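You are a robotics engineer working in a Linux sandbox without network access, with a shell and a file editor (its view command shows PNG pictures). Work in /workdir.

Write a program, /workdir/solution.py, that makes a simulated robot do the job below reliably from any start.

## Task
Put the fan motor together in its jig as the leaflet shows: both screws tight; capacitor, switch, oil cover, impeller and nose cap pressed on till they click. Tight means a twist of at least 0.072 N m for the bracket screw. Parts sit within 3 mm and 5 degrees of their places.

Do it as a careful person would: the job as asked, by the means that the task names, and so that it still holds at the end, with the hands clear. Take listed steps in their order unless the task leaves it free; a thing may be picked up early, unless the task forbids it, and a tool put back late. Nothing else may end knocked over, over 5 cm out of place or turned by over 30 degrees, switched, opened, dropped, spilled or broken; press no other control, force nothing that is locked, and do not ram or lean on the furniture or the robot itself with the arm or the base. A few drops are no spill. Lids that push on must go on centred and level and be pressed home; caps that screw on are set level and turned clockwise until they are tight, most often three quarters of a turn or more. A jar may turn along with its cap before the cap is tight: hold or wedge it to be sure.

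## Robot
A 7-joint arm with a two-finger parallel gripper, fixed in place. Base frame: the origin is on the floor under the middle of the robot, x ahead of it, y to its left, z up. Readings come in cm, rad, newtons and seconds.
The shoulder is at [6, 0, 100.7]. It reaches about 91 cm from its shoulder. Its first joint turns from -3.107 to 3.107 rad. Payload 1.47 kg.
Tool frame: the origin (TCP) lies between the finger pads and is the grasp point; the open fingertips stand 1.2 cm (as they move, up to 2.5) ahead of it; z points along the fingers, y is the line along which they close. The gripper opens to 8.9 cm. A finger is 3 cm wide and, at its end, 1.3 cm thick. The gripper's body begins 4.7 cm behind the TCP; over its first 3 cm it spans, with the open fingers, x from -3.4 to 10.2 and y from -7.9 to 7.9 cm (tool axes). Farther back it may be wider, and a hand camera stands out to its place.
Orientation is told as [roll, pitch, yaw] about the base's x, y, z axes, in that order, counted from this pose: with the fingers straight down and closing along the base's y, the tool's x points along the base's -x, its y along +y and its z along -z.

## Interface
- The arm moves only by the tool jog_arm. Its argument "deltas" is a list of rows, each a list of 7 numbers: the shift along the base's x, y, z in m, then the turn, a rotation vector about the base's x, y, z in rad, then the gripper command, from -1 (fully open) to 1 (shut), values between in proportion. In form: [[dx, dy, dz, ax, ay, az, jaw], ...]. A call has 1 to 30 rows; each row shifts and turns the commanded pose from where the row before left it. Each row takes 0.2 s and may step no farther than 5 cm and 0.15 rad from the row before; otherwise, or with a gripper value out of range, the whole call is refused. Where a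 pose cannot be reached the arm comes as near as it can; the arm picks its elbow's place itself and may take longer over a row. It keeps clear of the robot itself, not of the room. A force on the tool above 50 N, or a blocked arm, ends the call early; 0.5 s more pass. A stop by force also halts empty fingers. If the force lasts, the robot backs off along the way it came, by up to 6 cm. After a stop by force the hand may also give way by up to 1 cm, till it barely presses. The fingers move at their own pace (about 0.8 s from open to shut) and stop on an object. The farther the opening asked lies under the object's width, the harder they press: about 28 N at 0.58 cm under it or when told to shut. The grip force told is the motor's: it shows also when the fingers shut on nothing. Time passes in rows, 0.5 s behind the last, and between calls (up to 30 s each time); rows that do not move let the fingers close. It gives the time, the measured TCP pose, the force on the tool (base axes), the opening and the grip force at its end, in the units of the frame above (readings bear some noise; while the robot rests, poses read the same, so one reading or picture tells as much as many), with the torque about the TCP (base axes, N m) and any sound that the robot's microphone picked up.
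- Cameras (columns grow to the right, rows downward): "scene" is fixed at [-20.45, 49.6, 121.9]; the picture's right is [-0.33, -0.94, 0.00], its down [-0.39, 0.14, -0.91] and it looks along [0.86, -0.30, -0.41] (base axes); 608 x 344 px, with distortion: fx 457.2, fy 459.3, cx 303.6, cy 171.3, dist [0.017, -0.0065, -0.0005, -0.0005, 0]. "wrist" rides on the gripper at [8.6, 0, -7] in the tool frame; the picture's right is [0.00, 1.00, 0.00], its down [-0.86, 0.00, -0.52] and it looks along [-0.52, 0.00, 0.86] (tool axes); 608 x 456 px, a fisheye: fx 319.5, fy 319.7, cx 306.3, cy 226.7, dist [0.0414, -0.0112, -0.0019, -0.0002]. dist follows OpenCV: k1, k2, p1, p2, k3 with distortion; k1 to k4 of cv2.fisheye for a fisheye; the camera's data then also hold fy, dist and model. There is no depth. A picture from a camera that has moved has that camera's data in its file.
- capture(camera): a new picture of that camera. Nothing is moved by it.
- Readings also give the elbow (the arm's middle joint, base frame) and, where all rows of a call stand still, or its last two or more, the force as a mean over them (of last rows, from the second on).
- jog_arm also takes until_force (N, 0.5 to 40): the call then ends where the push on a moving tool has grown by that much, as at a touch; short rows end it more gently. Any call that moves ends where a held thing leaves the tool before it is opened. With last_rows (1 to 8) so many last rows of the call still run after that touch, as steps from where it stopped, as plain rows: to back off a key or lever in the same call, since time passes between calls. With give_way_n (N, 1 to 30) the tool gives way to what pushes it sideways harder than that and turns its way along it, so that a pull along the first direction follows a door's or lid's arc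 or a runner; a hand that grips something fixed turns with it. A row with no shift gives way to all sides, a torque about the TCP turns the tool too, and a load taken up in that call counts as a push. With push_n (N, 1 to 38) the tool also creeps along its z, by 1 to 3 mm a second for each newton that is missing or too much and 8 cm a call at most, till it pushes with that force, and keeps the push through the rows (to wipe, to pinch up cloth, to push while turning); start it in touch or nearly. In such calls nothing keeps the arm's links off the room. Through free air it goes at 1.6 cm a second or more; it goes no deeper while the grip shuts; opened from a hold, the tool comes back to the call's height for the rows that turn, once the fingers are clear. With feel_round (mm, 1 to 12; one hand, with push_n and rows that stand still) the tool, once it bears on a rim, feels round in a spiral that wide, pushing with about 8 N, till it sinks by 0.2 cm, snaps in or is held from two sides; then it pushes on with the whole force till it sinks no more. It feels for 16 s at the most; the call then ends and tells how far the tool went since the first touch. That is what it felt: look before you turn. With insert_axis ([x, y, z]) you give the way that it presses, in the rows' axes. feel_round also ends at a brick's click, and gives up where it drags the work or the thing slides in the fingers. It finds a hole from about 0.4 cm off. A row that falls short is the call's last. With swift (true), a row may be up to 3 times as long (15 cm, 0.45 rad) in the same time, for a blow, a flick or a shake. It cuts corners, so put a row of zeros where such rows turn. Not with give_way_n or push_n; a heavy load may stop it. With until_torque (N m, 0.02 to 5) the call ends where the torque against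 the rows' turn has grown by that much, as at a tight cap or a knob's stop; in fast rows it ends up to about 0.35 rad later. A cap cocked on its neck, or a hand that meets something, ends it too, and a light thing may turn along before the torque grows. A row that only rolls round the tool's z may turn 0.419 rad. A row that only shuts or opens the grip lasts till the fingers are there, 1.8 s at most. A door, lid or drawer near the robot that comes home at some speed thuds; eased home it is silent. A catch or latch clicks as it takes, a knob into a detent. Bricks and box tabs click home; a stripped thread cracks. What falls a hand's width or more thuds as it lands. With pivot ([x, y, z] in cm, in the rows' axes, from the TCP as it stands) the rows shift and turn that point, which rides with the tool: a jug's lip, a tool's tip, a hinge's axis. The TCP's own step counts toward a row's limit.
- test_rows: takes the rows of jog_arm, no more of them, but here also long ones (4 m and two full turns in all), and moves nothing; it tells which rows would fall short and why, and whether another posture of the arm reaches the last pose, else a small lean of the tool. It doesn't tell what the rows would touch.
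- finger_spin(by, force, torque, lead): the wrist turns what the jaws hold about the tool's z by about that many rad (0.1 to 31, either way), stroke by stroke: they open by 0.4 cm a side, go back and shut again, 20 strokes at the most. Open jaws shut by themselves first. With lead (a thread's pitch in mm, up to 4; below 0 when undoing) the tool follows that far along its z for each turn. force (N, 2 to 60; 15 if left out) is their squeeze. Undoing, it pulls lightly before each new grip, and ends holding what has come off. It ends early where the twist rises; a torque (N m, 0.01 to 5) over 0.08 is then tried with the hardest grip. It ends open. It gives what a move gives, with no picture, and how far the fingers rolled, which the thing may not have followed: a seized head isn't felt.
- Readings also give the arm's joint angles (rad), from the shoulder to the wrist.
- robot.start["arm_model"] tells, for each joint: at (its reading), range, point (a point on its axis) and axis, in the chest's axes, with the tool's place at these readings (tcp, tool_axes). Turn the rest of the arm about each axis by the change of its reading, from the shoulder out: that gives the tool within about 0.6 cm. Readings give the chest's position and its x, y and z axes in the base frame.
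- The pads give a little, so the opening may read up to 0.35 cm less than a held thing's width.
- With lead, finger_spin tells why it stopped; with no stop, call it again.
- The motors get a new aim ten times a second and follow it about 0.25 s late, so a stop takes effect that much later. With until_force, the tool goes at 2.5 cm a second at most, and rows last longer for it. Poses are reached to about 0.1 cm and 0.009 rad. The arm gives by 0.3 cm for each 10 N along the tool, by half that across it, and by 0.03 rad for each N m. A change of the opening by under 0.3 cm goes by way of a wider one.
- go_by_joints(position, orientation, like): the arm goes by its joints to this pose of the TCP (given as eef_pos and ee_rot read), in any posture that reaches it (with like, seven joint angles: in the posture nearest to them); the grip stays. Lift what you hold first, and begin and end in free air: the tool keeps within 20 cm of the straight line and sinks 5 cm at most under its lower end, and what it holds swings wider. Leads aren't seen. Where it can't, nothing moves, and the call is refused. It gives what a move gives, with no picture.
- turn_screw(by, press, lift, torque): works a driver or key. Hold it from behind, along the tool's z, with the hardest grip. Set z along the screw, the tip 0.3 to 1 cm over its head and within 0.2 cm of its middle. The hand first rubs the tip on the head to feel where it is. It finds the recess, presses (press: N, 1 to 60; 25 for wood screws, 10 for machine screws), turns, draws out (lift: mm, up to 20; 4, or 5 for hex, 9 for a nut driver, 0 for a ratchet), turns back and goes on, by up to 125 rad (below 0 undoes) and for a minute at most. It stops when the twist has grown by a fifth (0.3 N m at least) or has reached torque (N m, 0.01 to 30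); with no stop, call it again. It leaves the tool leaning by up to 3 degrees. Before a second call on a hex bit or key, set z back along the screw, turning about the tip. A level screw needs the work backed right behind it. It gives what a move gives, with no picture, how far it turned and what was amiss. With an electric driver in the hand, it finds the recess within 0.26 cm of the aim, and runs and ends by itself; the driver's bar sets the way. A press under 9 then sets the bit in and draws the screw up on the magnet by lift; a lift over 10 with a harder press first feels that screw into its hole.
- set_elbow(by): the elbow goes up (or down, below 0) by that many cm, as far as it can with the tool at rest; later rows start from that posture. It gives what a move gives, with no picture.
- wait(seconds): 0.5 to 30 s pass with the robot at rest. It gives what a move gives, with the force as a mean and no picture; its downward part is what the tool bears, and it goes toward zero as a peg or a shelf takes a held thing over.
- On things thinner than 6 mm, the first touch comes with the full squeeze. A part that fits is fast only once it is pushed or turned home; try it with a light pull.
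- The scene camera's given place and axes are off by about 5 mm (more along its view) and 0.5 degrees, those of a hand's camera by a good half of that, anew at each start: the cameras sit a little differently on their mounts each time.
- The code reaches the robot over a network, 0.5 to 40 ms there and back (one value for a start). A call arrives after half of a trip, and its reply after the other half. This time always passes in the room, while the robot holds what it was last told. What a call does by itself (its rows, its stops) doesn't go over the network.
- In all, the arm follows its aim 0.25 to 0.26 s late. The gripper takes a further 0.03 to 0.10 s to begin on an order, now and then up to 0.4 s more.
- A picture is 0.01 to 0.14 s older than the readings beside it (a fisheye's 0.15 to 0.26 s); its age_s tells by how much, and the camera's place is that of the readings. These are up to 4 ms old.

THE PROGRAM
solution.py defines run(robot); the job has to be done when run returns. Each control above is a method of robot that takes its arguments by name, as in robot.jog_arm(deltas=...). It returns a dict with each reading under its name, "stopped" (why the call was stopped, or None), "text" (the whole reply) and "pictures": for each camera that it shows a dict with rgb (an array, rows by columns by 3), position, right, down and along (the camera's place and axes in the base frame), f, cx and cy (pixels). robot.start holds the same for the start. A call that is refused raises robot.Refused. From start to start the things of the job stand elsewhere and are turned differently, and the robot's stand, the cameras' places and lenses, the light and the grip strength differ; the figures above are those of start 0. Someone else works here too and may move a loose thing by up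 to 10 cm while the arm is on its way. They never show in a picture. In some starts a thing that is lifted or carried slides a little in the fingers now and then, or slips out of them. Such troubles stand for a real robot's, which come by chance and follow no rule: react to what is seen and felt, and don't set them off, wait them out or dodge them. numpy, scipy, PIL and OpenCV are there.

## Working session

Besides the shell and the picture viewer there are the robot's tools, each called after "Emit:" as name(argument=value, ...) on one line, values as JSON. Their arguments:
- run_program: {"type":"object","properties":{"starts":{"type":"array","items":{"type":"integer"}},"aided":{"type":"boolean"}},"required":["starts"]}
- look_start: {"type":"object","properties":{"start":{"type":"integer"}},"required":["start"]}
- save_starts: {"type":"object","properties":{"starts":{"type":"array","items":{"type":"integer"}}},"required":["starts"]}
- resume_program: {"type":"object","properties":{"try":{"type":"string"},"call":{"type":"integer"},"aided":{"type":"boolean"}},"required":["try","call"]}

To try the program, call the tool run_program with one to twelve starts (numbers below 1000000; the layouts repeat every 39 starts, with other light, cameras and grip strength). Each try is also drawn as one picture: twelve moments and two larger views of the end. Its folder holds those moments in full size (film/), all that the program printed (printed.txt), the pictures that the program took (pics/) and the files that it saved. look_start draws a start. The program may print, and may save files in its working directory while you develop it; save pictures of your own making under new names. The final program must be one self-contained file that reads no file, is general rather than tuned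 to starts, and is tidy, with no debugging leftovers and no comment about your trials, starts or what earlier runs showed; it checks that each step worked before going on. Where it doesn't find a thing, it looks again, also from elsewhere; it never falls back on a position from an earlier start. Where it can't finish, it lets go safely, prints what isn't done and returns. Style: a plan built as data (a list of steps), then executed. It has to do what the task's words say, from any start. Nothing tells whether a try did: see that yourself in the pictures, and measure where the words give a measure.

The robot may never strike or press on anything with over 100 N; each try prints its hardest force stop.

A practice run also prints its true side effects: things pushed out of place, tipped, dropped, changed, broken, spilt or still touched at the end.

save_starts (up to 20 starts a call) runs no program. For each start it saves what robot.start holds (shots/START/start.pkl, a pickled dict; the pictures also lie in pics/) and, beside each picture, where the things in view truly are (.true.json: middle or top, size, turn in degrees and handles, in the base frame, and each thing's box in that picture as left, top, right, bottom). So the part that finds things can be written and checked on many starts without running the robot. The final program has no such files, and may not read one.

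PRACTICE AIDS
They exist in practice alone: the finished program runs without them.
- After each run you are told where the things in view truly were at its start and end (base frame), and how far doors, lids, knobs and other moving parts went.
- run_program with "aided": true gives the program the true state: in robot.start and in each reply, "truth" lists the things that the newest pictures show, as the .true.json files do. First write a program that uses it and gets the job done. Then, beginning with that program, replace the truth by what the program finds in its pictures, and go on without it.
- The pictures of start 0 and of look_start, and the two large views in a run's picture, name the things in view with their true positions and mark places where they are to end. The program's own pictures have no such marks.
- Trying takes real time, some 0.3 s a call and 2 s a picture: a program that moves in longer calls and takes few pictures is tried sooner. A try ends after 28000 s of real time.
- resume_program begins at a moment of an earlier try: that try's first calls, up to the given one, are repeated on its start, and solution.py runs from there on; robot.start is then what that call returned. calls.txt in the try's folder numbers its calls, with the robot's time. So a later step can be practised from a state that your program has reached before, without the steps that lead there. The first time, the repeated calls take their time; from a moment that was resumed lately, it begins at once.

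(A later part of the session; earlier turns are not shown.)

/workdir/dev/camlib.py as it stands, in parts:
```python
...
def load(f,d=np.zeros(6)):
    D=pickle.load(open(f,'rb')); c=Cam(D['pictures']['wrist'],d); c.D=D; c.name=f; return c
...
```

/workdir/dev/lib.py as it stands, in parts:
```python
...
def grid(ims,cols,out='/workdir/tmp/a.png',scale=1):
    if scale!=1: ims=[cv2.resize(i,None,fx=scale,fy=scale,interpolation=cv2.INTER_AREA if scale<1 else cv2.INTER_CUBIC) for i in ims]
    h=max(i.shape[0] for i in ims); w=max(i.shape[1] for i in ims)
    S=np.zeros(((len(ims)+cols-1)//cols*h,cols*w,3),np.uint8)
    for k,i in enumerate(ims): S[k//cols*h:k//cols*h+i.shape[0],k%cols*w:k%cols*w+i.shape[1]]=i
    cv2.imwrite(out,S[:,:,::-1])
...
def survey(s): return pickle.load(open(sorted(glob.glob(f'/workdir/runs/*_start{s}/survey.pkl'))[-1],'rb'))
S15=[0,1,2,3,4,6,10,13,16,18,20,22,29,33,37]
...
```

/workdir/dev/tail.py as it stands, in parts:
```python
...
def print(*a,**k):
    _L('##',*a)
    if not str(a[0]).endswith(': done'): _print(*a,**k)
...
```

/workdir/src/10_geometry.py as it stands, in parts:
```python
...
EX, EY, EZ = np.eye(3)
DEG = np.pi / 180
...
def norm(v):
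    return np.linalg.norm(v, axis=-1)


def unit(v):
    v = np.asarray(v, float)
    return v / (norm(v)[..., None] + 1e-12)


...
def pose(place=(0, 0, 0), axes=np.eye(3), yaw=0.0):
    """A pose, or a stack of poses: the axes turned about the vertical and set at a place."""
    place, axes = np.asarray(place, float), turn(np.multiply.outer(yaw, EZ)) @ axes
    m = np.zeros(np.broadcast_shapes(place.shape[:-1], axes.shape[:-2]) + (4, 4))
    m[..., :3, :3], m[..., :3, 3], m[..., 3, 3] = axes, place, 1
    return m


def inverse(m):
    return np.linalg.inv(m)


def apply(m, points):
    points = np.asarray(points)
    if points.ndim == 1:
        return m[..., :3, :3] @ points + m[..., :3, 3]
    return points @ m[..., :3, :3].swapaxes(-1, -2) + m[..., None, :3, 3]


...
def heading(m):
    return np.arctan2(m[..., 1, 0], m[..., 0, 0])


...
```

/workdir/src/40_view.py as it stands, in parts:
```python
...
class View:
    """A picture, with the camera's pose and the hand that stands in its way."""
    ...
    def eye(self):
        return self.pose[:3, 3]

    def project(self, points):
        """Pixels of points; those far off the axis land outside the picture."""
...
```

```bash
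cd /workdir; cat src/35*.py src/60*.py
```

```text
# ---------------------------------------------------------------- free space

class Relief:
    """A map of heights over and around the bench, in the jig's axes."""

    CELL, CORNER, CELLS = 0.1, np.array([-62.0, -70.0]), (1020, 1200)

    def __init__(self, bench, leaflet, heights=None):
        self.bench, self.back, self.leaflet, self.widened = bench, inverse(bench).astype(np.float32), leaflet, {}
        self.heights = np.zeros(self.CELLS, np.float32) if heights is None else heights

    @classmethod
    def of_room(cls, bench, shoulder, leaflet, doubt=0.0):
        """The wall, the door, the leaflet, the neighbouring kit and the robot's own stand."""
        u, v = np.indices(cls.CELLS) * cls.CELL + cls.CORNER[:, None, None]
        base = apply(inverse(bench), shoulder)
        from_base = np.hypot(u - base[0], v - base[1])

        def block(height, u0, u1, v0, v1):
            return height * ((u > u0 - doubt) & (u < u1 + doubt) & (v > v0 - doubt) & (v < v1 + doubt))

        foot, slope, middle = leaflet
        heights = np.max([
            block(200, 34.5, 99, -99, 99), block(200, 30.35, 99, -99, -4.9),
            ((v - foot - slope * u + 0.1 + doubt) * 1.45).clip(0, 27) * block(1, middle - 21.5, middle + 21.5, 0, 99),
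            ((v - 23.5 + doubt) * 1.45).clip(0, 27) * block(1, -99, -35, 0, 99),
            block(1.4, -99, -29.7, 7.8, 18.7), block(4.5, -99, -30.6, 10.4, 17.2), block(8, -99, -38, 7.8, 18.7),
            block(2.2, -99, -34.1, -9, 2.2), 3 * (from_base < 20), 35 * (from_base < 8)], 0)
        return cls(bench, leaflet, heights.astype(np.float32))

    def cells(self, local):
        index = ((local[..., :2] - self.CORNER.astype(np.float32)) / self.CELL + 0.5).astype(np.int32)
        return index[..., 0].clip(0, self.CELLS[0] - 1), index[..., 1].clip(0, self.CELLS[1] - 1)

    def adding(self, things):
        heights = self.heights.copy()
        for thing in things:
            local = apply(self.back @ thing.pose, thing.kind.shape.skin(0.1))
            np.maximum.at(heights, self.cells(local), local[:, 2].astype(np.float32))
        return Relief(self.bench, self.leaflet, heights)

    def before_leaflet(self, points):
        u, v, z = apply(self.back, points).T
        return (v < self.leaflet[0] + self.leaflet[1] * u + 0.5 * z - 0.35) | (np.abs(u - self.leaflet[2]) > 22)

    def height_at(self, point):
        u, v = self.cells(apply(self.back, point))
        return self.heights[max(u - 1, 0):u + 2, max(v - 1, 0):v + 2].max()

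    def headroom(self, poses, points, margin=0.0):
        """For each pose, how far its points keep above all that stands within a margin of them."""
        if margin not in self.widened:
            width = 2 * round(margin / self.CELL) + 1
            self.widened[margin] = cv2.dilate(self.heights, cv2.getStructuringElement(cv2.MORPH_ELLIPSE, (width, width)))
        local = apply((self.back @ poses).astype(np.float32), points.astype(np.float32))
        return (local[..., 2] - self.widened[margin][self.cells(local)]).min(-1)


# ---------------------------------------------------------------- choosing grips

@dataclass(eq=False)
class Faces:
    """Two opposite faces by which a part can be held. They lie along the y of a frame, a width apart,
    and reach so far along its x and its z."""
    frame: np.ndarray
    width: float
    reach: tuple
    cost: float = 0.0
    rough: bool = False         # good for moving the part, not for fitting it


def sides(width, low, high, half=0.0, yaw=0, x=0.0, cost=0.0):
    return Faces(pose((x, 0, (low + high) / 2), yaw=yaw * DEG), width, (half, (high - low) / 2), cost)


def ends(height, reach, cost=1.0):
    return [Faces(pose(EZ * height / 2, turn(way * DEG * EX)), height, reach, cost) for way in (90, -90)]


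FACES = {
    FOOT: [sides(1.18, 2.3, 5.5, 0, yaw, x, 0.6 * abs(np.cos(yaw * DEG))) for x in (-4, 4) for yaw in range(0, 360, 30)],
    CAPACITOR: [sides(3.36, 0.8, 3.05, 0.6, 90), sides(1.42, 0.8, 3.05, 1.55), *ends(3.17, (0.7, 0), 2.0)],
    SWITCH: [sides(2.0, 0.8, 2.55, 0.65, 90), sides(1.5, 0.8, 2.55, 0.9), *ends(3.17, (0.5, 0), 2.0)],
    PLAIN_BUSH: [sides(1.74, 0.05, 1.55), *ends(1.6, (0.6, 0.6))],
    STATOR: [sides(5.58, 0.55, 3.0, 0, yaw, cost=abs(yaw) / 150) for yaw in range(-45, 46, 15)],
    ROTOR: [sides(0.98, 4.0, 7.25), sides(0.58, 7.5, 10.5, cost=0.5), sides(2.7, 1.7, 3.75)],
    SPACER: [sides(1.6, 0.05, 0.97), *ends(1.02, (0.55, 0.55))],
    TOP_BRACKET: [sides(3.0, 0.6, 1.28, 4.8)] + [Faces(pose(0.97 * EZ, turn(roll * DEG * EX)), 3.08, (4.8, 0.1), 1.0, True)
                                                 for roll in (-14, -11, 11, 14)],
    SCREW: [sides(0.88, 1.65, 1.97), *ends(1.99, (0.15, 0.15))],
    FLANGED_BUSH: [sides(2.5, 0.95, 1.66), *ends(1.71, (0.6, 0.6))],
    OIL_COVER: [sides(3.2, 0.05, 1.17), *ends(1.22, (1.1, 1.1))],
    IMPELLER: [sides(3.2, 1.2, 2.13, 0, yaw) for yaw in range(0, 120, 15)],
    NOSE_CAP: [sides(2.22, 0.05, 1.15)],
}


class Grips:
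    """The tool poses, in a part's axes, that hold it by two faces. Each comes from one of a ring of ways."""

    def __init__(self, kind, faces):
        self.width, tip, frame, (half, rise) = faces.width, fingertip(faces.width), faces.frame, faces.reach
        self.endwise, self.rough = abs(frame[2, 1]) > 0.5, faces.rough
        count = 1 if self.endwise and not kind.folds else 48
        self.ways = frame @ pose(axes=aimed(0.0, np.arange(count) * 7.5 * DEG)) @ pose(-tip * EZ)
        patch = apply(frame, lattice(*[span(-r, r, np.clip(r / 4, 0.04, 0.15)) for r in (half, 0, rise)]))
        aside = np.array([0, 0.4, 0.8, 1.05, 1.28, *np.arange(1.7, max(half, rise) + 1.2, 0.6)])
        shifts = lattice(np.unique(np.r_[aside, -aside]), [0], 0.15 * np.arange(-10, 12))
        costs = np.array([self.judge(shifts, *(apply(back, p) for p in (patch, kind.shape.skin(0.2), kind.middle)))
                          for back in inverse(self.ways)])
        self.way, shift = np.nonzero(np.isfinite(costs))
        self.poses, self.cost = self.ways[self.way] @ pose(shifts[shift]), costs[self.way, shift] + faces.cost

    def judge(self, shifts, patch, skin, weight_at):
        """How poorly the pads hold the part's faces at some shifts of the tool; without end where they cannot."""
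        tip, (aside, column) = fingertip(self.width), np.unique(shifts[:, 0], return_inverse=True)
        across = np.abs(skin[:, 0] - aside[:, None])
        wider = (across < 1.65) & (np.abs(np.abs(skin[:, 1]) - self.width / 2 - 2.5) < 2.46)
        deepest = np.minimum(np.where(wider, skin[:, 2], 99).min(1) - tip - 0.08, np.where(across < 4, skin[:, 2], 99).min(1) + 4)
        x, behind = patch[:, 0] - shifts[:, :1], tip + shifts[:, 2:] - patch[:, 2]
        within = np.minimum(1.5 - np.abs(x), np.minimum(behind, 3.2 - behind))
        covered, secure = (within > 0.02) / ((within > 0.02).sum(1, keepdims=True) + 1e-9), within.max(1)
        middle = [(covered * c).sum(1) for c in (x, behind)]
        length = np.sqrt(12 * sum((covered * (c - m[:, None]) ** 2).sum(1) for c, m in zip((x, behind), middle)))
        lever = np.hypot(weight_at[0] - shifts[:, 0] - middle[0], tip - weight_at[2] + shifts[:, 2] - middle[1])
        cost = 0.2 / secure.clip(0.1, 0.7) + 0.35 / length.clip(0.1) + 0.12 * lever + 0.1 * np.abs(shifts[:, 0])
        return np.where((secure > 0.14) & (length > 0.2) & (behind.min(1) < 0.5) & (shifts[:, 2] < deepest[column]), cost, np.inf)


@cache
def grips_of(kind):
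    return [Grips(kind, faces) for faces in FACES[kind]]


@dataclass(frozen=True)
class Fit:
    """How the open hand fits round a part: each finger's gap, the margin kept, and how far the hand
    stands off the part's middle, so that one finger draws the part in."""
    gap: float
    margin: float
    cost: float
    aside: float = 0.0

    def opening(self, width):
        return round(min(WIDE_OPEN, width + 2 * (self.gap + abs(self.aside))), 2)

    @cache
    def swept(self, width):
        """Points that the hand passes as it comes along the tool's z and closes: tips, palm and fingers."""
        apart = fingers(self.opening(width)).skin(0.5)
        points = np.r_[apart, fingers(width).skin(0.5), apart[::2] - 2.5 * EZ]
        if self.aside:
            points = np.r_[points, fingers(round(width + self.gap + abs(self.aside), 2)).skin(0.5)]
        tips = points[points[:, 2] > fingertip(self.opening(width)) - 0.2]
        return [p + self.aside * EY for p in (tips, PALM.skin(1.3), points)]


FITS = [Fit(0.2, 0.1, 1.0), Fit(0.35, 0.2, 0.4), Fit(0.6, 0.4, 0.0)]
DRAWING_FITS = [Fit(0.3, 0.1, 3.0 + 0.4 * abs(aside), aside) for aside in (-0.8, 0.8, -1.5, 1.5)]


class Site:
    """A pose of a part among its neighbours, where it is to be taken or let go."""

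    def __init__(self, kind, place, relief, chain, fits=FITS):
        if not kind.folds:
            level = cross(EZ, place[:3, 2])
            side = unit(level if norm(level) > 0.1 else cross(place[:3, 2], relief.bench[:3, 0]))
            place = pose(place[:3, 3], np.c_[cross(side, place[:3, 2]), side, place[:3, 2]])
        self.poses = place @ pose(yaw=np.arange(0, 360, 360 / (kind.folds or 24)) * DEG)
        self.kind, self.relief, self.chain, self.fits, self.reach, self.tried = kind, relief, chain, fits, {}, {}

    def reach_costs(self, grips):
        """For each way and each of the part's like poses: how awkward it is for the arm."""
        if grips not in self.reach:
            tools = self.poses @ grips.ways[:, None]
            lean = np.arccos((-tools[..., 2, 2]).clip(-1, 1))
            steepest = 98 if self.poses[0, 2, 3] > TABLE + 5 else 68
            fair = (lean < steepest * DEG) & (np.abs(tools[..., 2, 1]) < 0.75) & (tools[..., 2, 0] > -0.8)
            costs = np.full(lean.shape, np.inf)
            if fair.any():
                outward = unit((self.poses[0, :3, 3] - self.chain.shoulder) * (1, 1, 0))
                backed = np.outer(4 * (-tools[fair][:, :3, 2] @ outward).clip(0), outward)
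                joints, strain = self.chain.strains(tools[fair])
                strain = np.maximum(strain, self.chain.strains(shifted(tools[fair], 3 * EZ + backed), joints)[1])
                free = self.relief.headroom(np.eye(4), self.chain.link_points(joints), 0.8) > 0.5
                costs[fair] = np.where(free, 0.7 * lean[fair] ** 2 + 0.6 * tools[fair][:, 2, 1] ** 2 + strain, np.inf)
            self.reach[grips] = costs
        return self.reach[grips]

    def best(self, grips, index):
        """For some of the grips: the least cost here, with the like pose and the fit that give it."""
        known = self.tried.setdefault(grips, np.full((len(grips.cost), 3), np.nan))
        new = index[np.isnan(known[index, 0])]
        reach = self.reach_costs(grips)[grips.way[new]]
        costs, fits = np.full(reach.shape, np.inf), np.zeros(reach.shape)
        for number, fit in enumerate(self.fits):
            roomier = 0 < number < len(FITS)
            rows, columns = np.nonzero(np.isfinite(costs) if roomier else np.isfinite(reach) & np.isinf(costs))
            tools = self.poses[columns] @ grips.poses[new[rows]]
            tips, palm, swept = fit.swept(grips.width)
            for points, margin, above in ((tips, fit.margin, 0.1), (palm, 2 * fit.margin, 0.3), (swept, fit.margin, 0.1)):
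                free = self.relief.headroom(tools, points, margin) > above
                rows, columns, tools = rows[free], columns[free], tools[free]
            if fit.aside:
                drawn = shifted(self.poses[columns], fit.aside * tools[:, :3, 1])
                free = (self.relief.headroom(drawn, self.kind.shape.skin(0.5)) > -0.1) & (np.abs(tools[:, 2, 1]) < 0.05)
                rows, columns = rows[free], columns[free]
            costs[rows, columns], fits[rows, columns] = reach[rows, columns] + fit.cost, number
        which = costs.argmin(1)
        known[new] = np.c_[costs.min(1), which, fits[np.arange(len(new)), which]]
        return known[index].T


@dataclass
class Transfer:
    """A grip that serves at two sites, with the part's poses and the hand's fits there."""
    cost: float = np.inf
    grips: Grips = None
    index: int = 0
    poses: tuple = ()
    fits: tuple = ()

    @property
    def grip(self):
        return self.grips.poses[self.index]


def best_transfer(kind, start, end, bound=np.inf, shunned=(), exact=False):
    """The cheapest grip that takes a part from one site to another. Grips like the shunned ones cost more."""
    found = Transfer(bound)
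    for grips in grips_of(kind):
        if grips.cost.min() > found.cost or (exact and grips.rough):
            continue
        extra = grips.cost + sum(0.6 * (norm(turn_between(grips.poses, old)) < 0.1) for old in shunned)
        least = extra + sum(site.reach_costs(grips).min(1)[grips.way] for site in (start, end))
        order, batch = np.argsort(least), 600 // len(start.poses)
        for row in range(0, len(order), batch):
            index = order[row:row + batch]
            index = index[least[index] < found.cost]
            if not len(index):
                break
            index = index[np.isfinite(start.best(grips, index)[0])]
            both = [site.best(grips, index) for site in (start, end)]
            total = extra[index] + both[0][0] + both[1][0]
            if len(index) and total.min() < found.cost:
                i = total.argmin()
                found = Transfer(total[i], grips, index[i], [s.poses[int(e[1, i])] for s, e in zip((start, end), both)],
                                 [s.fits[int(e[2, i])] for s, e in zip((start, end), both)])
    return found if found.grips else Transfer()


def spare_sites(kind, relief, chain, avoided=(), rests=None):
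    """Lists of sites, each on a free stretch of the bench near the jig, for the ways in which a part can lie."""
    if rests is None:
        rests = [shortest_turn(down, -EZ) for down in kind.downs[:3 if kind is CAPACITOR else 2]]
        rests = [shortest_turn(kind.downs[2], -EZ)] if kind is SCREW else rests
    spots = apply(relief.bench, lattice(np.arange(-24, 25), np.arange(BENCH_FRONT + 4, 18), [0]))
    room = cv2.distanceTransform((relief.heights < 0.1).astype(np.uint8), cv2.DIST_L2, 3) * relief.CELL
    room = room[relief.cells(apply(relief.back, spots))] - 0.7 * kind.size
    merit = room.clip(None, 4) - 0.04 * norm(spots - relief.bench[:3, 3]) - 0.3 * (norm((spots - chain.shoulder)[:, :2]) - 58).clip(0)
    merit -= sum(0.5 * (14 - norm((spots - point)[:, :2])).clip(0) for point in avoided)
    for _ in range(3):
        spot, sites = spots[merit.argmax()], []
        for rest in rests:
            around = 1 if abs(rest[2, 2]) > 0.99 and not kind.folds else 12
            for place in pose(axes=rest, yaw=np.arange(around) * 30 * DEG + heading(relief.bench)):
                place = shifted(place, spot - place[:3, :3] @ kind.middle)
                place = shifted(place, EZ * (TABLE - apply(place, kind.shape.skin(0.1))[:, 2].min()))
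                if relief.headroom(place, kind.shape.skin(0.3), 0.6) > -0.1:
                    sites.append(Site(kind, place, relief, chain))
        merit[norm(spots - spot) < 6] = -99
        yield sites


def plan_transfer(kind, start, seat, shunned=()):
    """The next transfer that brings a part nearer to its seat, and whether it ends there."""
    detour = 1.0
    best, direct = best_transfer(kind, start, seat, shunned=shunned, exact=True), True
    total = best.cost
    for sites in spare_sites(kind, start.relief, start.chain):
        if total < 3.5 + 2 * min(grips.cost.min() for grips in grips_of(kind)):
            break
        for site in sites:
            there = best_transfer(kind, start, site, total - detour - 1, shunned)
            onward = best_transfer(kind, site, seat, total - detour - there.cost, exact=True) if there.grips else there
            if onward.grips:
                best, direct, total = there, False, there.cost + onward.cost + detour
        if best.grips:
            break
    return best, direct
```

```bash
cd /workdir; cat src/70*.py; cat dev/lib.py
```

```text
# ---------------------------------------------------------------- looking and getting about

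# Views of the whole bench: the spot in the jig's axes, the distance, and the hand's bearing and tilt in degrees.
SURVEY = [((u, v), 28, 90, 20) for u, v in ((-21, -2), (-7, -2), (7, -2), (21, -2), (21, 15), (7, 15), (-7, 15), (-21, 15))]
SURVEY += [((3, 3), 25, 180, 0), ((14, 5), 25, 0, 10), ((3, 3), 25, 90, 50)]
WHOLE_BENCH = (-33, 32.5, -14, 28)
SURE = 0.3
WIDE_BERTH = 1.2


class Cell:
    """What is known of the bench and of the things on it."""

    def __init__(self, robot):
        self.arm, self.chance = Arm(robot), np.random.default_rng(0)
        self.mount, self.green, self.room = np.eye(4), None, None
        self.things, self.fitted, self.reliefs = {}, [], {}
        self.seen = []                          # the views of the last close look
        self.held, self.hold = None, None       # the thing in the hand, and its pose in the tool's axes

    @property
    def bench(self):
        return self.room.bench

    @property
    def loose(self):
        return [t for t in self.things.values() if t.name in LOOSE and t not in self.fitted and t is not self.held]

    def others(self, *without):
        return [t for t in self.things.values() if t not in without and t is not self.held]

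    def relief(self, *without):
        """The heights of all that is known, but for some things and the one in the hand."""
        things = self.others(*without)
        key = id(self.room), b"".join(thing.pose.tobytes() for thing in things)
        if key not in self.reliefs:
            self.reliefs = {**dict(list(self.reliefs.items())[-3:]), key: self.room.adding(things)}
        return self.reliefs[key]

    # ---- getting about

    def clear(self, tools, joints, margin):
        """Which of the arm's poses keep a margin from everything? With a wide one, an empty hand also
        clears whatever may have been moved into its way."""
        points, relief = hand_points(round(self.arm.opening, 1))[::2], self.relief()
        if self.held:
            points = np.r_[points, apply(self.hold, self.held.kind.shape.skin(0.5))]
        free = relief.headroom(tools, points, margin) > margin
        free &= relief.headroom(np.eye(4), self.arm.chain.link_points(joints), 0.4) > 0.3
        if margin >= WIDE_BERTH and not self.held:
            tallest = max([apply(t.pose, t.kind.shape.skin(0.5))[:, 2].max() for t in self.loose] + [TABLE])
            floor = tallest + 0.7 if "rotor" in self.things else TABLE + 12
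            free &= apply(tools, points[::4])[..., 2].min(1) > floor
        return free

    def lifts(self, tool, joints, margin):
        """Free poses that a straight move from a pose reaches, upward, inward and more upright: (cost, pose, joints)."""
        lean = turn_between(np.eye(3), shortest_turn(tool[:3, 2], -EZ))
        rightings = [0, 0.25, 0.5] if norm(lean) > 0.4 and joints[5] > 0.6 else [0]
        rise, pull, right = lattice([0, 1.5, 3.5, 6, 9, 13, 18, 24], [0, 2.5, 7], rightings).T
        inward = unit((apply(self.bench, (-2, -12, 0)) - tool[:3, 3]) * (1, 1, 0))
        tools = pose(tool[:3, 3] + np.outer(rise, EZ) + np.outer(pull, inward), turn(np.outer(right, lean)) @ tool[:3, :3])
        angles, fair = self.arm.chain.solve(tools, joints)
        fair &= self.arm.chain.leeway(angles) > 0.15
        angles[0], fair[0] = joints, True
        fair &= (np.abs(angles - joints).max(1) < 1.2) & self.clear(tools, angles, margin)
        for i in np.flatnonzero(fair & (pull + right > 0)):
            shares = fractions(rise[i] + pull[i] + 10 * right[i], 0.7)
            fair[i] = self.clear(between(tool, tools[i], shares), joints + np.outer(shares, angles[i] - joints), 0.1).all()
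        return [(rise[i] + 1.5 * pull[i] + 16 * right[i], tools[i], angles[i]) for i in np.flatnonzero(fair)]

    def swing_is_clear(self, start, end, margin):
        joints = np.linspace(start, end, 3 + int(np.abs(end - start).max() / 0.04))
        tools = self.arm.chain.forward(joints)[0]
        return self.clear(tools[::4], joints[::4], margin).all() and self.clear(tools, joints, margin).all()

    def route(self, start, goal, margin=WIDE_BERTH):
        """The lowest way between two poses of the arm: where it leaves the one, and comes down to the other."""
        ways = sorted(product(self.lifts(*start, margin), self.lifts(*goal, margin)), key=lambda way: way[0][0] + way[1][0])
        return next(((up, down) for up, down in ways[:150] if self.swing_is_clear(up[2], down[2], margin)), None)

    def next_leg(self, goal):
        """The first leg of a way to a goal, direct or by a place high over the bench, and whether it is the last."""
        here = self.arm.aim, self.arm.joints
        hubs = self.bench @ pose([(-2, -6, 22), (-8, -12, 30)], aimed(90 * DEG, 0.0))
        for margin in (WIDE_BERTH, 0.6):
            if leg := self.route(here, goal, margin):
                return leg, margin, True
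            for hub in zip(hubs, self.arm.chain.solve(hubs)[0]):
                if self.route(hub, goal, margin) and (leg := self.route(here, hub, margin)):
                    return leg, margin, False
        raise NoWay("there is no free way to a pose")

    def travel(self, goal):
        """Goes to a pose, over all that stands between."""
        arm = self.arm
        (joints,), (reached,) = arm.chain.solve(goal[None])
        for _ in range(5 * reached):
            ((rise, up, _), (_, down, angles)), margin, last = self.next_leg((goal, joints))
            if rise:
                arm.jog(up, 2.0)
            if self.swing_is_clear(arm.joints, angles, margin - 0.4):
                arm.swing(down, angles)
                if last and not np.allclose(goal, arm.aim) and arm.jog(goal, 0.5, until_force=6):
                    raise Trouble("the hand met something on its way down")
                if last:
                    return
        raise NoWay("a pose is out of reach")

    def leave_door(self):
        """Turns the whole arm away from the door till it has room."""
        joints = self.arm.joints + np.outer(np.arange(0, 0.8, 0.1), np.eye(7)[0])
        tools = self.arm.chain.forward(joints)[0]
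        points = np.concatenate([apply(tools, hand_points(WIDE_OPEN)), self.arm.chain.link_points(joints)], 1)
        if turned := apply(inverse(self.bench), points)[..., 0].max(1).clip(BENCH_RIGHT - 8).argmin():
            self.arm.swing(tools[turned], joints[turned])

    # ---- looking

    def view(self):
        view = View(self.arm.picture(), self.arm.tool, self.arm.opening, self.mount)
        if self.green is not None:
            view.paint(self.bench, self.green, self.room.leaflet)
        return view

    def look_at(self, point, distance, manner=None, unlike=(), without=()):
        """A view of a point: in a manner (bearing, tilt), or else aslant and unlike some other views."""
        bearing, tilt, further = lattice(np.arange(24) * 15 * DEG, np.arange(-25, 66, 15) * DEG, [1, 1.15, 1.35, 1.6]).T
        axes = aimed(bearing + heading(self.bench), tilt)
        rays = axes @ LENS[:3, :3] @ unit([0, -0.2, 1])
        tools = pose(point - rays * (distance * further)[:, None] - axes @ LENS[:3, 3], axes)
        if manner:
            costs = np.abs(wrap(bearing - manner[0] * DEG)) + 2 * np.abs(tilt - manner[1] * DEG)
        else:
            sight = point + 0.3 * EZ - rays[:, None] * np.arange(0.6, 14, 0.3)[:, None]
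            costs = 1.5 * np.abs(np.arccos(-rays[:, 2]) - 30 * DEG) + 0.3 * np.abs(tilt)
            costs += 2 * (self.relief(*without).headroom(np.eye(4), sight, 0.3) < 0)
            u, v, _ = apply(inverse(self.bench), point - rays * (point[2] + 1.5 - TABLE) / rays[:, 2:].clip(None, -0.1)).T
            costs += 0.8 * (np.maximum(u - BENCH_RIGHT, BENCH_FRONT - v) + 1).clip(0, 1.5)
            costs += sum(5 * (rays @ unit(point - view.eye) - 0.72).clip(0) for view in unlike)
        joints, strain = self.arm.chain.strains(tools)
        costs += 3 * (further - 1) + 0.08 * np.abs(joints - self.arm.joints).max(1) + 0.4 * strain
        order = np.argsort(costs)[:np.isfinite(costs).sum()]
        order, here = order[self.clear(tools[order], joints[order], 1.6)], (self.arm.aim, self.arm.joints)
        for i in [next((i for i in order[:3] if self.route(here, (tools[i], joints[i]))), None), *order[:20:4]]:
            if i is not None:
                with suppress(NoWay):
                    self.travel(tools[i])
                    return self.view()
        raise Trouble("a spot cannot be looked at")

    def look_round(self, point, distance, count=2, without=()):
        views = []
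        for _ in range(count):
            views.append(self.look_at(point, distance, unlike=views, without=without))
        return views

    def survey(self, turned=0):
        return [self.look_at(apply(self.bench, (*spot, 0)), distance, (bearing + turned, tilt))
                for spot, distance, bearing, tilt in SURVEY]

    def learn_bench(self):
        """Finds the bench, its fixtures and the leaflet, and the hand camera's true place. Returns the views."""
        shoulder, leaflet = self.arm.chain.shoulder, (25, 0, 0)
        bench, _ = find_bench([View(self.arm.picture("scene"))], np.zeros(2), 85, 1.0, np.arange(0, 360, 3) * DEG)
        self.room, views = Relief.of_room(bench, shoulder, leaflet, doubt=1), []
        self.leave_door()
        for half, looks in ((8, lambda: [self.look_at(apply(self.bench, (2, 0, 0)), 36, (90, 20))]), (2, self.survey)):
            views += looks()
            yaws = heading(bench) + np.arange(-6, 7) * half * 0.2 * DEG
            bench, match = find_bench(views, bench[:2, 3], half, 0.4, yaws)
            if match < 1:
                raise Trouble("the jig is not to be seen")
            self.room = Relief.of_room(bench, shoulder, leaflet, doubt=1.5)
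        fixtures = [Thing(name, kind, bench @ pose((*place, 0))) for name, (kind, place) in FIXTURES.items()]
        for fixture in fixtures:
            fit([fixture], views, fixtures, (1, 1, 0, 0, 0, 0.1), (8, 6, 6, 4, 4, 3))
        for _ in range(5):
            before, self.mount = self.mount, calibrate(fixtures, views, fixtures, self.mount, (4, 3, 2, 2, 1.5, 1))
            if np.abs(self.mount - before).max() < 0.01:
                break
        self.things, bench = {fixture.name: fixture for fixture in fixtures}, fixtures[0].pose
        self.green = bench_green(views, bench)
        self.room = Relief.of_room(bench, shoulder, find_leaflet(views, bench, self.green))
        for view in views:
            view.paint(bench, self.green, self.room.leaflet)
        return views

    # ---- finding

    def ground(self, thing=None):
        """What loose things may rest on."""
        firm = [t for t in self.others(thing) if t.name in FIXTURES or t in self.fitted]
        return Relief(self.bench, self.room.leaflet).adding(firm)

    def area_round(self, point, radius):
        u, v, _ = apply(inverse(self.bench), point)
        return u - radius, u + radius, v - radius, v + radius

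    def candidates(self, name, views, area):
        """Where a thing may be: the best fit at each of several places, the best first."""
        old, places = self.things.get(name), []
        for score, thing in find(name, LOOSE[name], views, self.others(old), self.ground(old), area, self.chance):
            if all(norm(thing.middle - other.middle) > 1.5 for _, other in places):
                places.append((score, thing))
        return places

    def take_stock(self, views):
        """Finds the loose things: first those that are plain to see, then the rest by a closer look."""
        for name in LOOSE:
            found = self.candidates(name, views, WHOLE_BENCH)
            best, rival = [*(score for score, _ in found), 0, 0][:2]
            if best > (0.36 if LOOSE[name] is SCREW else min(SURE, max(0.13, 2 * rival))):
                self.things[name] = found[0][1]
        for name in LOOSE:
            if name not in self.things:
                self.search(name, views, WHOLE_BENCH)

    def examine(self, thing):
        """Looks closely where a thing is thought to be, from more sides while in doubt, and fits it anew.
        Tells whether it is there."""
        known, best = self.things.get(thing.name), thing
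        distance = 13 + 1.2 * thing.kind.size
        views = self.look_round(thing.middle, distance, 1 + (thing.kind is SCREW), [known])
        while len(views) < 4:
            views.append(self.look_at(best.middle, distance, unlike=views, without=[known]))
            same = Thing(thing.name, thing.kind, best.pose)
            found = [(1.03 * settle(same, views, self.others(known), self.ground(known)), same)]
            found += self.candidates(thing.name, views, self.area_round(thing.middle, thing.kind.size + 2.5))
            score, best = max(found, key=first)
            if not 0.3 * SURE < score < SURE:
                break
        if score < (0.5 if thing.kind in (SCREW, SCREWDRIVER) else 0.65) * SURE:
            return False
        self.things.setdefault(thing.name, thing).pose = best.pose
        self.seen = views
        return True

    def search(self, name, views, area):
        """Examines the places in an area where a thing may be, till it is found."""
        return any(self.examine(thing) for _, thing in self.candidates(name, views, area)[:4])

    def locate(self, name):
        """Makes sure of where a thing is; if it has gone, looks round its place, then all over the bench."""
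        thing = self.things.get(name)
        if thing and (self.examine(thing) or self.search(name, self.look_round(thing.middle * (1, 1, 0) + TABLE * EZ, 28, 3),
                                                         self.area_round(thing.middle, 16))):
            return thing
        for turned in (-45, 45):
            if self.search(name, self.survey(turned), WHOLE_BENCH):
                return self.things[name]
        raise Trouble(f"the {name} is not to be found")

    def gone(self, thing, views):
        """Do the views show that a thing is not where it was?"""
        spots = apply(thing.pose, thing.kind.probes[0])
        views = [view for view in best_views(thing, views) if norm(view.eye - thing.middle) < 36
                 and len(view.unhidden(spots, self.others(thing))) > 0.5 * len(spots)]
        return bool(views) and colour_match(thing, views, self.others(thing)) < 0.13
import glob,pickle,sys,time,os,json
for _f in sorted(glob.glob('/workdir/src/*.py')): exec(compile(open(_f).read(),_f,'exec'))
np.set_printoptions(suppress=True,precision=3,linewidth=200)
def grid(ims,cols,out='/workdir/tmp/a.png',scale=1):
    if scale!=1: ims=[cv2.resize(i,None,fx=scale,fy=scale,interpolation=cv2.INTER_AREA if scale<1 else cv2.INTER_CUBIC) for i in ims]
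    h=max(i.shape[0] for i in ims); w=max(i.shape[1] for i in ims)
    S=np.zeros(((len(ims)+cols-1)//cols*h,cols*w,3),np.uint8)
    for k,i in enumerate(ims): S[k//cols*h:k//cols*h+i.shape[0],k%cols*w:k%cols*w+i.shape[1]]=i
    cv2.imwrite(out,S[:,:,::-1])
def toolof(D): return pose(D['eef_pos'],Rotation.from_euler('xyz',D['ee_rot']).as_matrix()@Arm.READINGS)
def viewof(D,mount=np.eye(4)): return View(D['pictures']['wrist'],toolof(D),D['gripper_width'],mount)
def survey(s): return pickle.load(open(sorted(glob.glob(f'/workdir/runs/*_start{s}/survey.pkl'))[-1],'rb'))
S15=[0,1,2,3,4,6,10,13,16,18,20,22,29,33,37]
def loaded(s):
    B,st,out=survey(s); m,fp=pickle.load(open(f'/workdir/tmp/cal{s}.pkl','rb'))
    return [viewof(D,m) for D in out],fp,out
def mosaic(views,J,z=0,box=(-42,38,-16,28),ppc=8):
    us=np.arange(box[0],box[1],1/ppc); vs=np.arange(box[3],box[2],-1/ppc); P=apply(J,lattice(vs,us,[z])[:,[1,0,2]]).reshape(len(vs),len(us),3)
    tot=0;cnt=1e-30
    for v in views:
        im,seen=v.flatten(v.rgb.astype(np.float32),P); w=(seen>.99)*np.exp(-norm((P-v.eye)[...,:2])**2/20.,dtype=np.float64)+(seen>.99)*1e-25; tot=tot+im*w[...,None]; cnt=cnt+w
    return np.ascontiguousarray((tot/cnt[...,None]).astype(np.uint8))
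def use(n): exec(open(f'/workdir/dev/{n}.py').read().rsplit("\nif __name__",1)[0].replace("exec(open('/workdir/dev/lib.py').read())",""),globals())
```

```bash
cd /workdir; cat > tmp/sd.py <<'E'
exec(open('/workdir/dev/lib.py').read())
import re
for s in range(39):
    T=json.load(open(glob.glob(f'shots/{s}/pics/*scene.true.json')[0])); T=T if isinstance(T,list) else T.get('things',T)
    j=[t for t in T if 'jig' in t['name']]; d=[t for t in T if 'screwdriver' in t['name']]
    if s==0: print(j,d,[t['name'] for t in T])
    if not d or not j: print(s,'none',len(j),len(d)); continue
    j=j[0];d=d[0]
    c=j.get('centre',j.get('top')); B=pose(c,yaw=j['yaw']*DEG)
    print(s,np.round(c,1),j['yaw'],'drv',apply(inverse(B),d['centre']).round(1),d['yaw']-j['yaw'],d['size'],d.get('tilt'),'base',apply(inverse(B),[6,0,0])[:2].round(0))
E
python tmp/sd.py; ls runs/043_start42 runs/043_start42/pics | head -30; ls shots/0 shots/0/pics
```

```text
[] [] ['motor foot bracket', 'plain bush', 'wound stator', 'rotor', 'shaft spacer', 'motor top bracket', 'flanged bush', 'run capacitor', 'bracket screw', 'bracket screw', 'speed switch', 'oil cover', 'fan impeller', 'nose cap']
0 none 0 0
1 none 0 0
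2 none 0 0
3 none 0 1
4 none 0 0
5 none 0 0
6 none 0 0
7 none 0 1
8 none 0 1
9 none 0 0
10 none 0 0
11 none 0 0
12 none 0 0
13 none 0 0
14 none 0 1
15 none 0 0
16 none 0 1
17 none 0 0
18 none 0 1
19 none 0 0
20 none 0 0
21 none 0 0
22 none 0 1
23 none 0 0
24 none 0 1
25 none 0 0
26 none 0 0
27 none 0 0
28 none 0 0
29 none 0 0
30 none 0 1
31 none 0 0
32 none 0 0
33 none 0 0
34 none 0 1
35 none 0 1
36 none 0 1
37 none 0 0
38 none 0 0
runs/043_start42:
calls.txt
film
film.png
log.txt
pics
printed.txt
solution.py
state_capacitor.pkl
state_first_screw.pkl
state_flanged_bush.pkl
state_foot_bracket.pkl
state_impeller.pkl
state_nose_cap.pkl
state_oil_cover.pkl
state_plain_bush.pkl
state_rotor.pkl
state_second_screw.pkl
state_spacer.pkl
state_stator.pkl
state_stock.pkl
state_switch.pkl
state_top_bracket.pkl
v001.pkl
v002.pkl
v003.pkl
v004.pkl
v005.pkl
v006.pkl
v007.pkl
shots/0:
pics
start.pkl

shots/0/pics:
000_scene.json
000_scene.png
000_scene.true.json
000_wrist.json
000_wrist.png
000_wrist.true.json
```

```bash
cd /workdir; cat > tmp/sd.py <<'E'
exec(open('/workdir/dev/lib.py').read())
B0=None; seen={}
for f in sorted(glob.glob('runs/*/state_stock.pkl')):
    S=pickle.load(open(f,'rb')); s=int(f.split('start')[1].split('/')[0]); B=S['bench']; B0=B
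    if 'screwdriver' in S['things']:
        P=inverse(B)@S['things']['screwdriver']; seen[s]=1
        print(f[5:17],'butt',P[:3,3].round(1),'dir',P[:3,2].round(2),'base',apply(inverse(B),[6,0,0])[:2].round(0),'yaw %.0f'%(heading(B)/DEG))
    else: print(f[5:17],'none')
for s in S15:
    B,st,out=survey(s); m,fp=pickle.load(open(f'/workdir/tmp/cal{s}.pkl','rb')); J=fp[0] if not isinstance(fp,dict) else fp['jig']
    d=[t for D in out for t in D['truth'] if 'screwdriver' in t['name']]
    if d: t=d[0]; print(s,apply(inverse(J),t['centre']).round(1),round(t['yaw']-heading(J)/DEG),t['size'],t.get('tilt'),apply(inverse(J),[6,0,0])[:2].round(0))
print(t)
E
python tmp/sd.py
```

```text
031_start18/ butt [ 7.3 18.7  1.5] dir [ 0.99 -0.14  0.  ] base [ -6. -50.] yaw -45
034_start18/ butt [ 7.4 18.7  1.5] dir [ 0.99 -0.15 -0.  ] base [ -6. -50.] yaw -45
034_start3/s butt [ 7.9 19.   2.2] dir [ 1.   -0.01 -0.08] base [ -1. -45.] yaw -45
035_start18/ butt [ 7.5 19.   1.5] dir [ 0.99 -0.17  0.  ] base [ -6. -50.] yaw -45
035_start3/s butt [ 7.8 18.9  1.8] dir [ 1.   -0.01 -0.  ] base [ -1. -45.] yaw -45
035_start5/s butt [ 6.7 18.5  1.5] dir [ 1.   -0.01  0.  ] base [-11. -50.] yaw -45
035_start7/s butt [ 5.8 17.4  1.8] dir [1. 0. 0.] base [ -1. -40.] yaw -45
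037_start18/ butt [ 7.4 18.7  1.5] dir [ 0.99 -0.15 -0.  ] base [ -6. -50.] yaw -45
037_start7/s butt [ 6.  17.4  1.5] dir [1.   0.01 0.  ] base [ -1. -40.] yaw -45
037_start8/s butt [ 7.3 18.3  2. ] dir [ 1.    0.04 -0.03] base [-11. -55.] yaw -45
039_start40/ butt [ 6.5 17.   1.5] dir [ 0.99  0.14 -0.  ] base [ -6. -45.] yaw -45
039_start42/ butt [ 7.9 18.9  1.5] dir [ 1.   -0.01 -0.  ] base [ -1. -45.] yaw -45
039_start47/ butt [ 7.3 18.4  1.5] dir [1.   0.03 0.  ] base [-11. -55.] yaw -45
039_start57/ butt [ 7.6 19.   1.5] dir [ 0.99 -0.17 -0.  ] base [ -6. -50.] yaw -45
042_start41/ butt [ 6.5 20.3  1.5] dir [ 0.99 -0.11 -0.  ] base [  4. -55.] yaw -45
042_start42/ butt [ 8.  19.2  1.5] dir [ 1.   -0.03 -0.  ] base [ -1. -45.] yaw -45
042_start45/ butt [ 7.2 20.1  1.5] dir [ 1.   -0.07  0.  ] base [ -1. -55.] yaw -45
042_start79/ butt [ 6.5 17.1  1.5] dir [ 0.99  0.12 -0.  ] base [ -6. -45.] yaw -45
043_start41/ butt [ 6.8 20.3  1.5] dir [ 0.99 -0.11 -0.  ] base [  4. -55.] yaw -45
043_start42/ butt [ 7.9 19.   1.5] dir [ 1.   -0.01 -0.  ] base [ -1. -45.] yaw -45
043_start55/ butt [ 6.2 20.   1.5] dir [1.   0.06 0.  ] base [-11. -50.] yaw -45
043_start7/s butt [ 5.9 17.6  1.5] dir [ 1.   -0.01  0.  ] base [ -1. -40.] yaw -45
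0 [17.  18.6  1.5] 2 [20.4, 3.4, 3.1] 0 [-16. -55.]
1 [16.6 18.4  1.5] 8 [20.4, 3.4, 3.1] 1 [ -6. -45.]
2 [16.8 19.4  1.5] -6 [20.4, 3.4, 3.1] 0 [  4. -55.]
3 [18.3 19.   1.5] 0 [20.4, 3.4, 3.1] 0 [ -1. -45.]
4 [17.4 19.2  1.5] 0 [20.4, 3.4, 3.1] 1 [ -6. -45.]
6 [17.4 19.6  1.5] -4 [20.4, 3.4, 3.1] 0 [ -1. -55.]
10 [16.2 20.1  1.5] -9 [20.4, 3.4, 3.1] 0 [-24. -44.]
13 [17.6 21.8  1.5] 1 [20.4, 3.4, 3.1] 0 [  4. -55.]
16 [16.5 20.7  1.5] 4 [20.4, 3.4, 3.1] 1 [-11. -50.]
18 [17.7 17.3  1.5] -8 [20.4, 3.4, 3.1] 0 [ -6. -50.]
20 [16.6 17.9  1.5] 0 [20.4, 3.4, 3.1] 0 [ -6. -55.]
22 [16.3 16.1  1.5] -2 [20.4, 3.4, 3.1] 0 [ -6. -45.]
29 [17.9 19.6  1.5] 5 [20.4, 3.4, 3.1] 0 [-11. -45.]
33 [18.3 17.6  1.5] 0 [20.4, 3.4, 3.1] 0 [-16. -50.]
37 [16.6 18.   1.5] 0 [20.4, 3.4, 3.1] 0 [ -6. -55.]
{'name': 'green cross screwdriver', 'centre': [73.2, 35.7, 75.5], 'size': [20.4, 3.4, 3.1], 'yaw': -45.0, 'tilt': 0, 'foot_top_z': [74.0, 77.1], 'handles': [[69.2, 39.7, 75.5]]}
```

```bash
cd /workdir; cat > tmp/sd2.py <<'E'
exec(open('/workdir/dev/lib.py').read())
C=[]
for f in sorted(glob.glob('runs/04[23]*/v*.pkl')):
    D=pickle.load(open(f,'rb'))
    if 'screwdriver' not in D['things'] or D['picture']['rgb'] is None: continue
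    if D['picture'].get('model','')!='fisheye' and D['picture']['f']>400: continue
    P=D['things']['screwdriver']; eye=np.array(D['picture']['position']); al=np.array(D['picture']['along'])
    for z in (4,18):
        p=apply(P,z*EZ); d=p-eye
        if unit(d)@al>.85: C.append((z,norm(d),f))
ims=[]
for z in (4,18):
    for _,d,f in sorted(c for c in C if c[0]==z)[:3]:
        D=pickle.load(open(f,'rb')); im=cv2.imdecode(D['picture']['rgb'],1); v=View({**D['picture'],'rgb':im},D['tool'],D['opening'],np.eye(4))
        uv=v.project(apply(D['things']['screwdriver'],z*EZ)[None])
        uv=(uv[0] if isinstance(uv,tuple) else uv).reshape(-1)[:2]; x,y=int(np.clip(uv[0],110,498)),int(np.clip(uv[1],80,376)); print(f,d)
        ims.append(im[y-80:y+80,x-110:x+110])
grid(ims,3,scale=2.2)
E
python tmp/sd2.py; sed -n 1,200p src/40*.py
```

```text
runs/042_start45/v148.pkl 12.791039034909756
runs/042_start45/v147.pkl 12.7941905134912
runs/043_start42/v043.pkl 15.032418968107395
runs/043_start55/v040.pkl 10.563356536543765
runs/043_start55/v072.pkl 11.516412017504694
runs/042_start79/v065.pkl 12.418868291969915


# ---------------------------------------------------------------- pictures

class View:
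    """A picture, with the camera's pose and the hand that stands in its way."""

    def __init__(self, picture, tool=None, opening=WIDE_OPEN, mount=np.eye(4)):
        self.rgb, self.tool, self.fingers = picture["rgb"], tool, fingers(round(opening, 1))
        self.focal = np.array([picture["f"], picture.get("fy", picture["f"])])
        self.centre = np.array([picture["cx"], picture["cy"]])
        self.lens, self.fisheye = picture.get("dist", np.zeros(5)), picture.get("model") == "fisheye"
        axes = Rotation.from_matrix(np.transpose([picture[k] for k in ("right", "down", "along")])).as_matrix()
        self.nominal = pose(picture["position"], axes) if tool is None else tool @ LENS
        self.pose = self.nominal @ mount

    @property
    def eye(self):
        return self.pose[:3, 3]

    def project(self, points):
        """Pixels of points; those far off the axis land outside the picture."""
        local = (points - self.eye) @ self.pose[:3, :3]
        radius = np.hypot(local[..., 0], local[..., 1]) + 1e-9
        angle, k = np.arctan2(radius, local[..., 2]), self.lens
        if self.fisheye:
            square = angle.clip(0, 1.3) ** 2
            spread = angle * (1 + square * (k[0] + square * (k[1] + square * (k[2] + square * k[3]))))
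        else:
            flat = np.tan(angle.clip(0, 1.0))
            spread = flat * (1 + k[0] * flat ** 2 + k[1] * flat ** 4)
        return local[..., :2] * (spread / radius)[..., None] * self.focal + self.centre

    @staticmethod
    def sample(image, pixels, method=cv2.INTER_LINEAR):
        pixels = pixels.astype(np.float32)
        return cv2.remap(image, pixels[..., 0], pixels[..., 1], method)

    def shows(self, pixels):
        """Which pixels lie in the picture's sharp part, above the gripper's body?"""
        height, width = self.rgb.shape[:2]
        inside = (pixels > 5).all(-1) & (pixels < (width - 6, height * (0.89 if self.fisheye else 0.98))).all(-1)
        return inside & (norm((pixels - self.centre) / self.focal) < 1.08)

    def unhidden(self, points, things):
        """The indices of the points that are in the picture, with neither a finger nor a thing before them."""
        kept = np.flatnonzero(self.shows(self.project(points)) & (points[:, 2] > TABLE - 0.15))
        middle = points.mean(0)
        ray, size = unit(middle - self.eye), norm(points - middle).max()
        screens = [(self.fingers, self.tool)] + [(thing.kind.shape, thing.pose) for thing in things
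                                                 if norm(cross(thing.middle - self.eye, ray)) < thing.kind.size + size]
        for shape, place in screens:
            back = inverse(place)
            kept = kept[~shape.hides(apply(back, points[kept]), apply(back, self.eye))]
        return kept

    @cached_property
    def tones(self):
        """The picture with dark parts and colours brought out, for finding edges."""
        root = np.sqrt(cv2.GaussianBlur(self.rgb.astype(np.float32), (0, 0), 0.6) + 10)
        return 2 * root - root.mean(-1, keepdims=True)

    @cached_property
    def clear(self):
        """1 where a pixel shows the room, 0 where it shows the hand."""
        height, width = self.rgb.shape[:2]
        mask = self.shows(np.stack(np.meshgrid(np.arange(width), np.arange(height)), -1)).astype(np.uint8)
        if self.tool is not None:
            self.blot(mask, self.tool, self.fingers.pieces, 9)
        return mask.astype(np.float32)

    def blot(self, mask, place, pieces, rim):
        """Clears the pixels of a mask that convex pieces cover, and a rim round them."""
        for piece in pieces:
            pixels = self.project(apply(place, (piece[:, None] + piece).reshape(-1, 3) / 2))
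            outline = cv2.convexHull(pixels.round().astype(np.int32))
            cv2.fillConvexPoly(mask, outline, 0)
            cv2.polylines(mask, [outline], True, 0, rim)

    @cached_property
    def logs(self):
        """Per pixel: log brightness, log red over green and log blue over green."""
        red, green, blue = np.log(cv2.GaussianBlur(self.rgb.astype(np.float32), (0, 0), 0.8) + 6).transpose(2, 0, 1)
        return np.stack([(red + green + blue) / 3, red - green, blue - green], -1)

    def paint(self, bench, green, leaflet):
        """Works out how likely each pixel is of each colour, given the bench top's own green."""
        hue, odds = self.logs[..., 1:] - green[1:].astype(np.float32), {}
        grain = 0.012 * np.exp(green[0] - self.logs[..., 0]).astype(np.float32)
        for name, (start, end, spread) in PALETTE.items():
            start, way = np.float32(start), np.float32(end) - np.float32(start)
            off = hue - start - ((hue - start) @ way / (way @ way)).clip(0, 1)[..., None] * way
            odds[name] = (1 + (off ** 2).sum(-1) / (4 * (spread ** 2 + grain ** 2))) ** -4
        total = sum(odds.values()) + 1e-3
        self.colours = {name: value / total for name, value in odds.items()}
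        top = np.ones(total.shape, np.uint8)
        for u, row in lattice(np.arange(BENCH_RIGHT, -50, -5), range(8)):
            tile = lattice((u - 5, u), (row / 8, (row + 1) / 8), (0,))
            tile[:, 1] = BENCH_FRONT + tile[:, 1] * (leaflet[0] + leaflet[1] * tile[:, 0] - BENCH_FRONT)
            self.blot(top, bench, [tile], 1)
        self.beyond = top.astype(np.float32)
        unusual = 0
        for width in (17, 31):
            usual = np.log(cv2.medianBlur(self.rgb, width).astype(np.float32) + 6)
            odd = self.logs - np.stack([usual.mean(-1), usual[..., 0] - usual[..., 1], usual[..., 2] - usual[..., 1]], -1)
            unusual = np.maximum(unusual, (norm(odd * np.float32([1, 3, 3])) / 0.25 - 0.4).clip(0, 1))
        pale = self.colours["grey"] + 0.5 * (self.colours["bench"] + self.colours["wood"] + self.colours["copper"])
        self.colours["speck"] = cv2.GaussianBlur(unusual * pale, (0, 0), 1.0)
        self.colours["grey"] *= 1 - 0.55 * self.beyond * (1 - 0.6 * unusual)

    def flatten(self, image, points):
        """An image's values at a sheet of points, and how much they count."""
        pixels = self.project(points)
        return self.sample(image, pixels), self.sample(self.clear, pixels)

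    def nearest_edges(self, points, tangents, reach):
        """For points on edges: how many pixels off the picture's edge lies, how sure that is,
        and how that offset changes as the point moves."""
        pixels = self.project(points)
        slopes = np.stack([self.project(points + 0.01 * axis) - pixels for axis in np.eye(3)], -1) / 0.01
        along = unit((slopes @ tangents[..., None])[..., 0])
        across = along[:, ::-1] * (-1, 1)
        half = max(2, int(2.5 * reach))
        steps = np.arange(-half - 1, half + 1.01, 0.5)
        line = pixels[:, None] + across[:, None] * steps[:, None]
        profile = sum(self.sample(self.tones, line + k * along[:, None], cv2.INTER_CUBIC) for k in (-1, 0, 1)) / 3
        change = norm(profile[:, 2:] - profile[:, :-2])
        before, here, after, steps = change[:, :-2], change[:, 1:-1], change[:, 2:], steps[2:-2]
        merit = ((here >= after) & (here > before)) * here.clip(0, 1) * np.exp(-0.5 * (steps / reach) ** 2)
        best = np.arange(len(points)), merit.argmax(1)
        offset = steps[best[1]] + 0.25 * (before - after)[best] / (before - 2 * here + after)[best].clip(None, -1e-6)
        weight = (merit[best] > 0) * ((here[best] - 0.12) / 0.5).clip(0, 1)
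        return offset.clip(-half, half), weight, (across[:, None] @ slopes)[:, 0]
```

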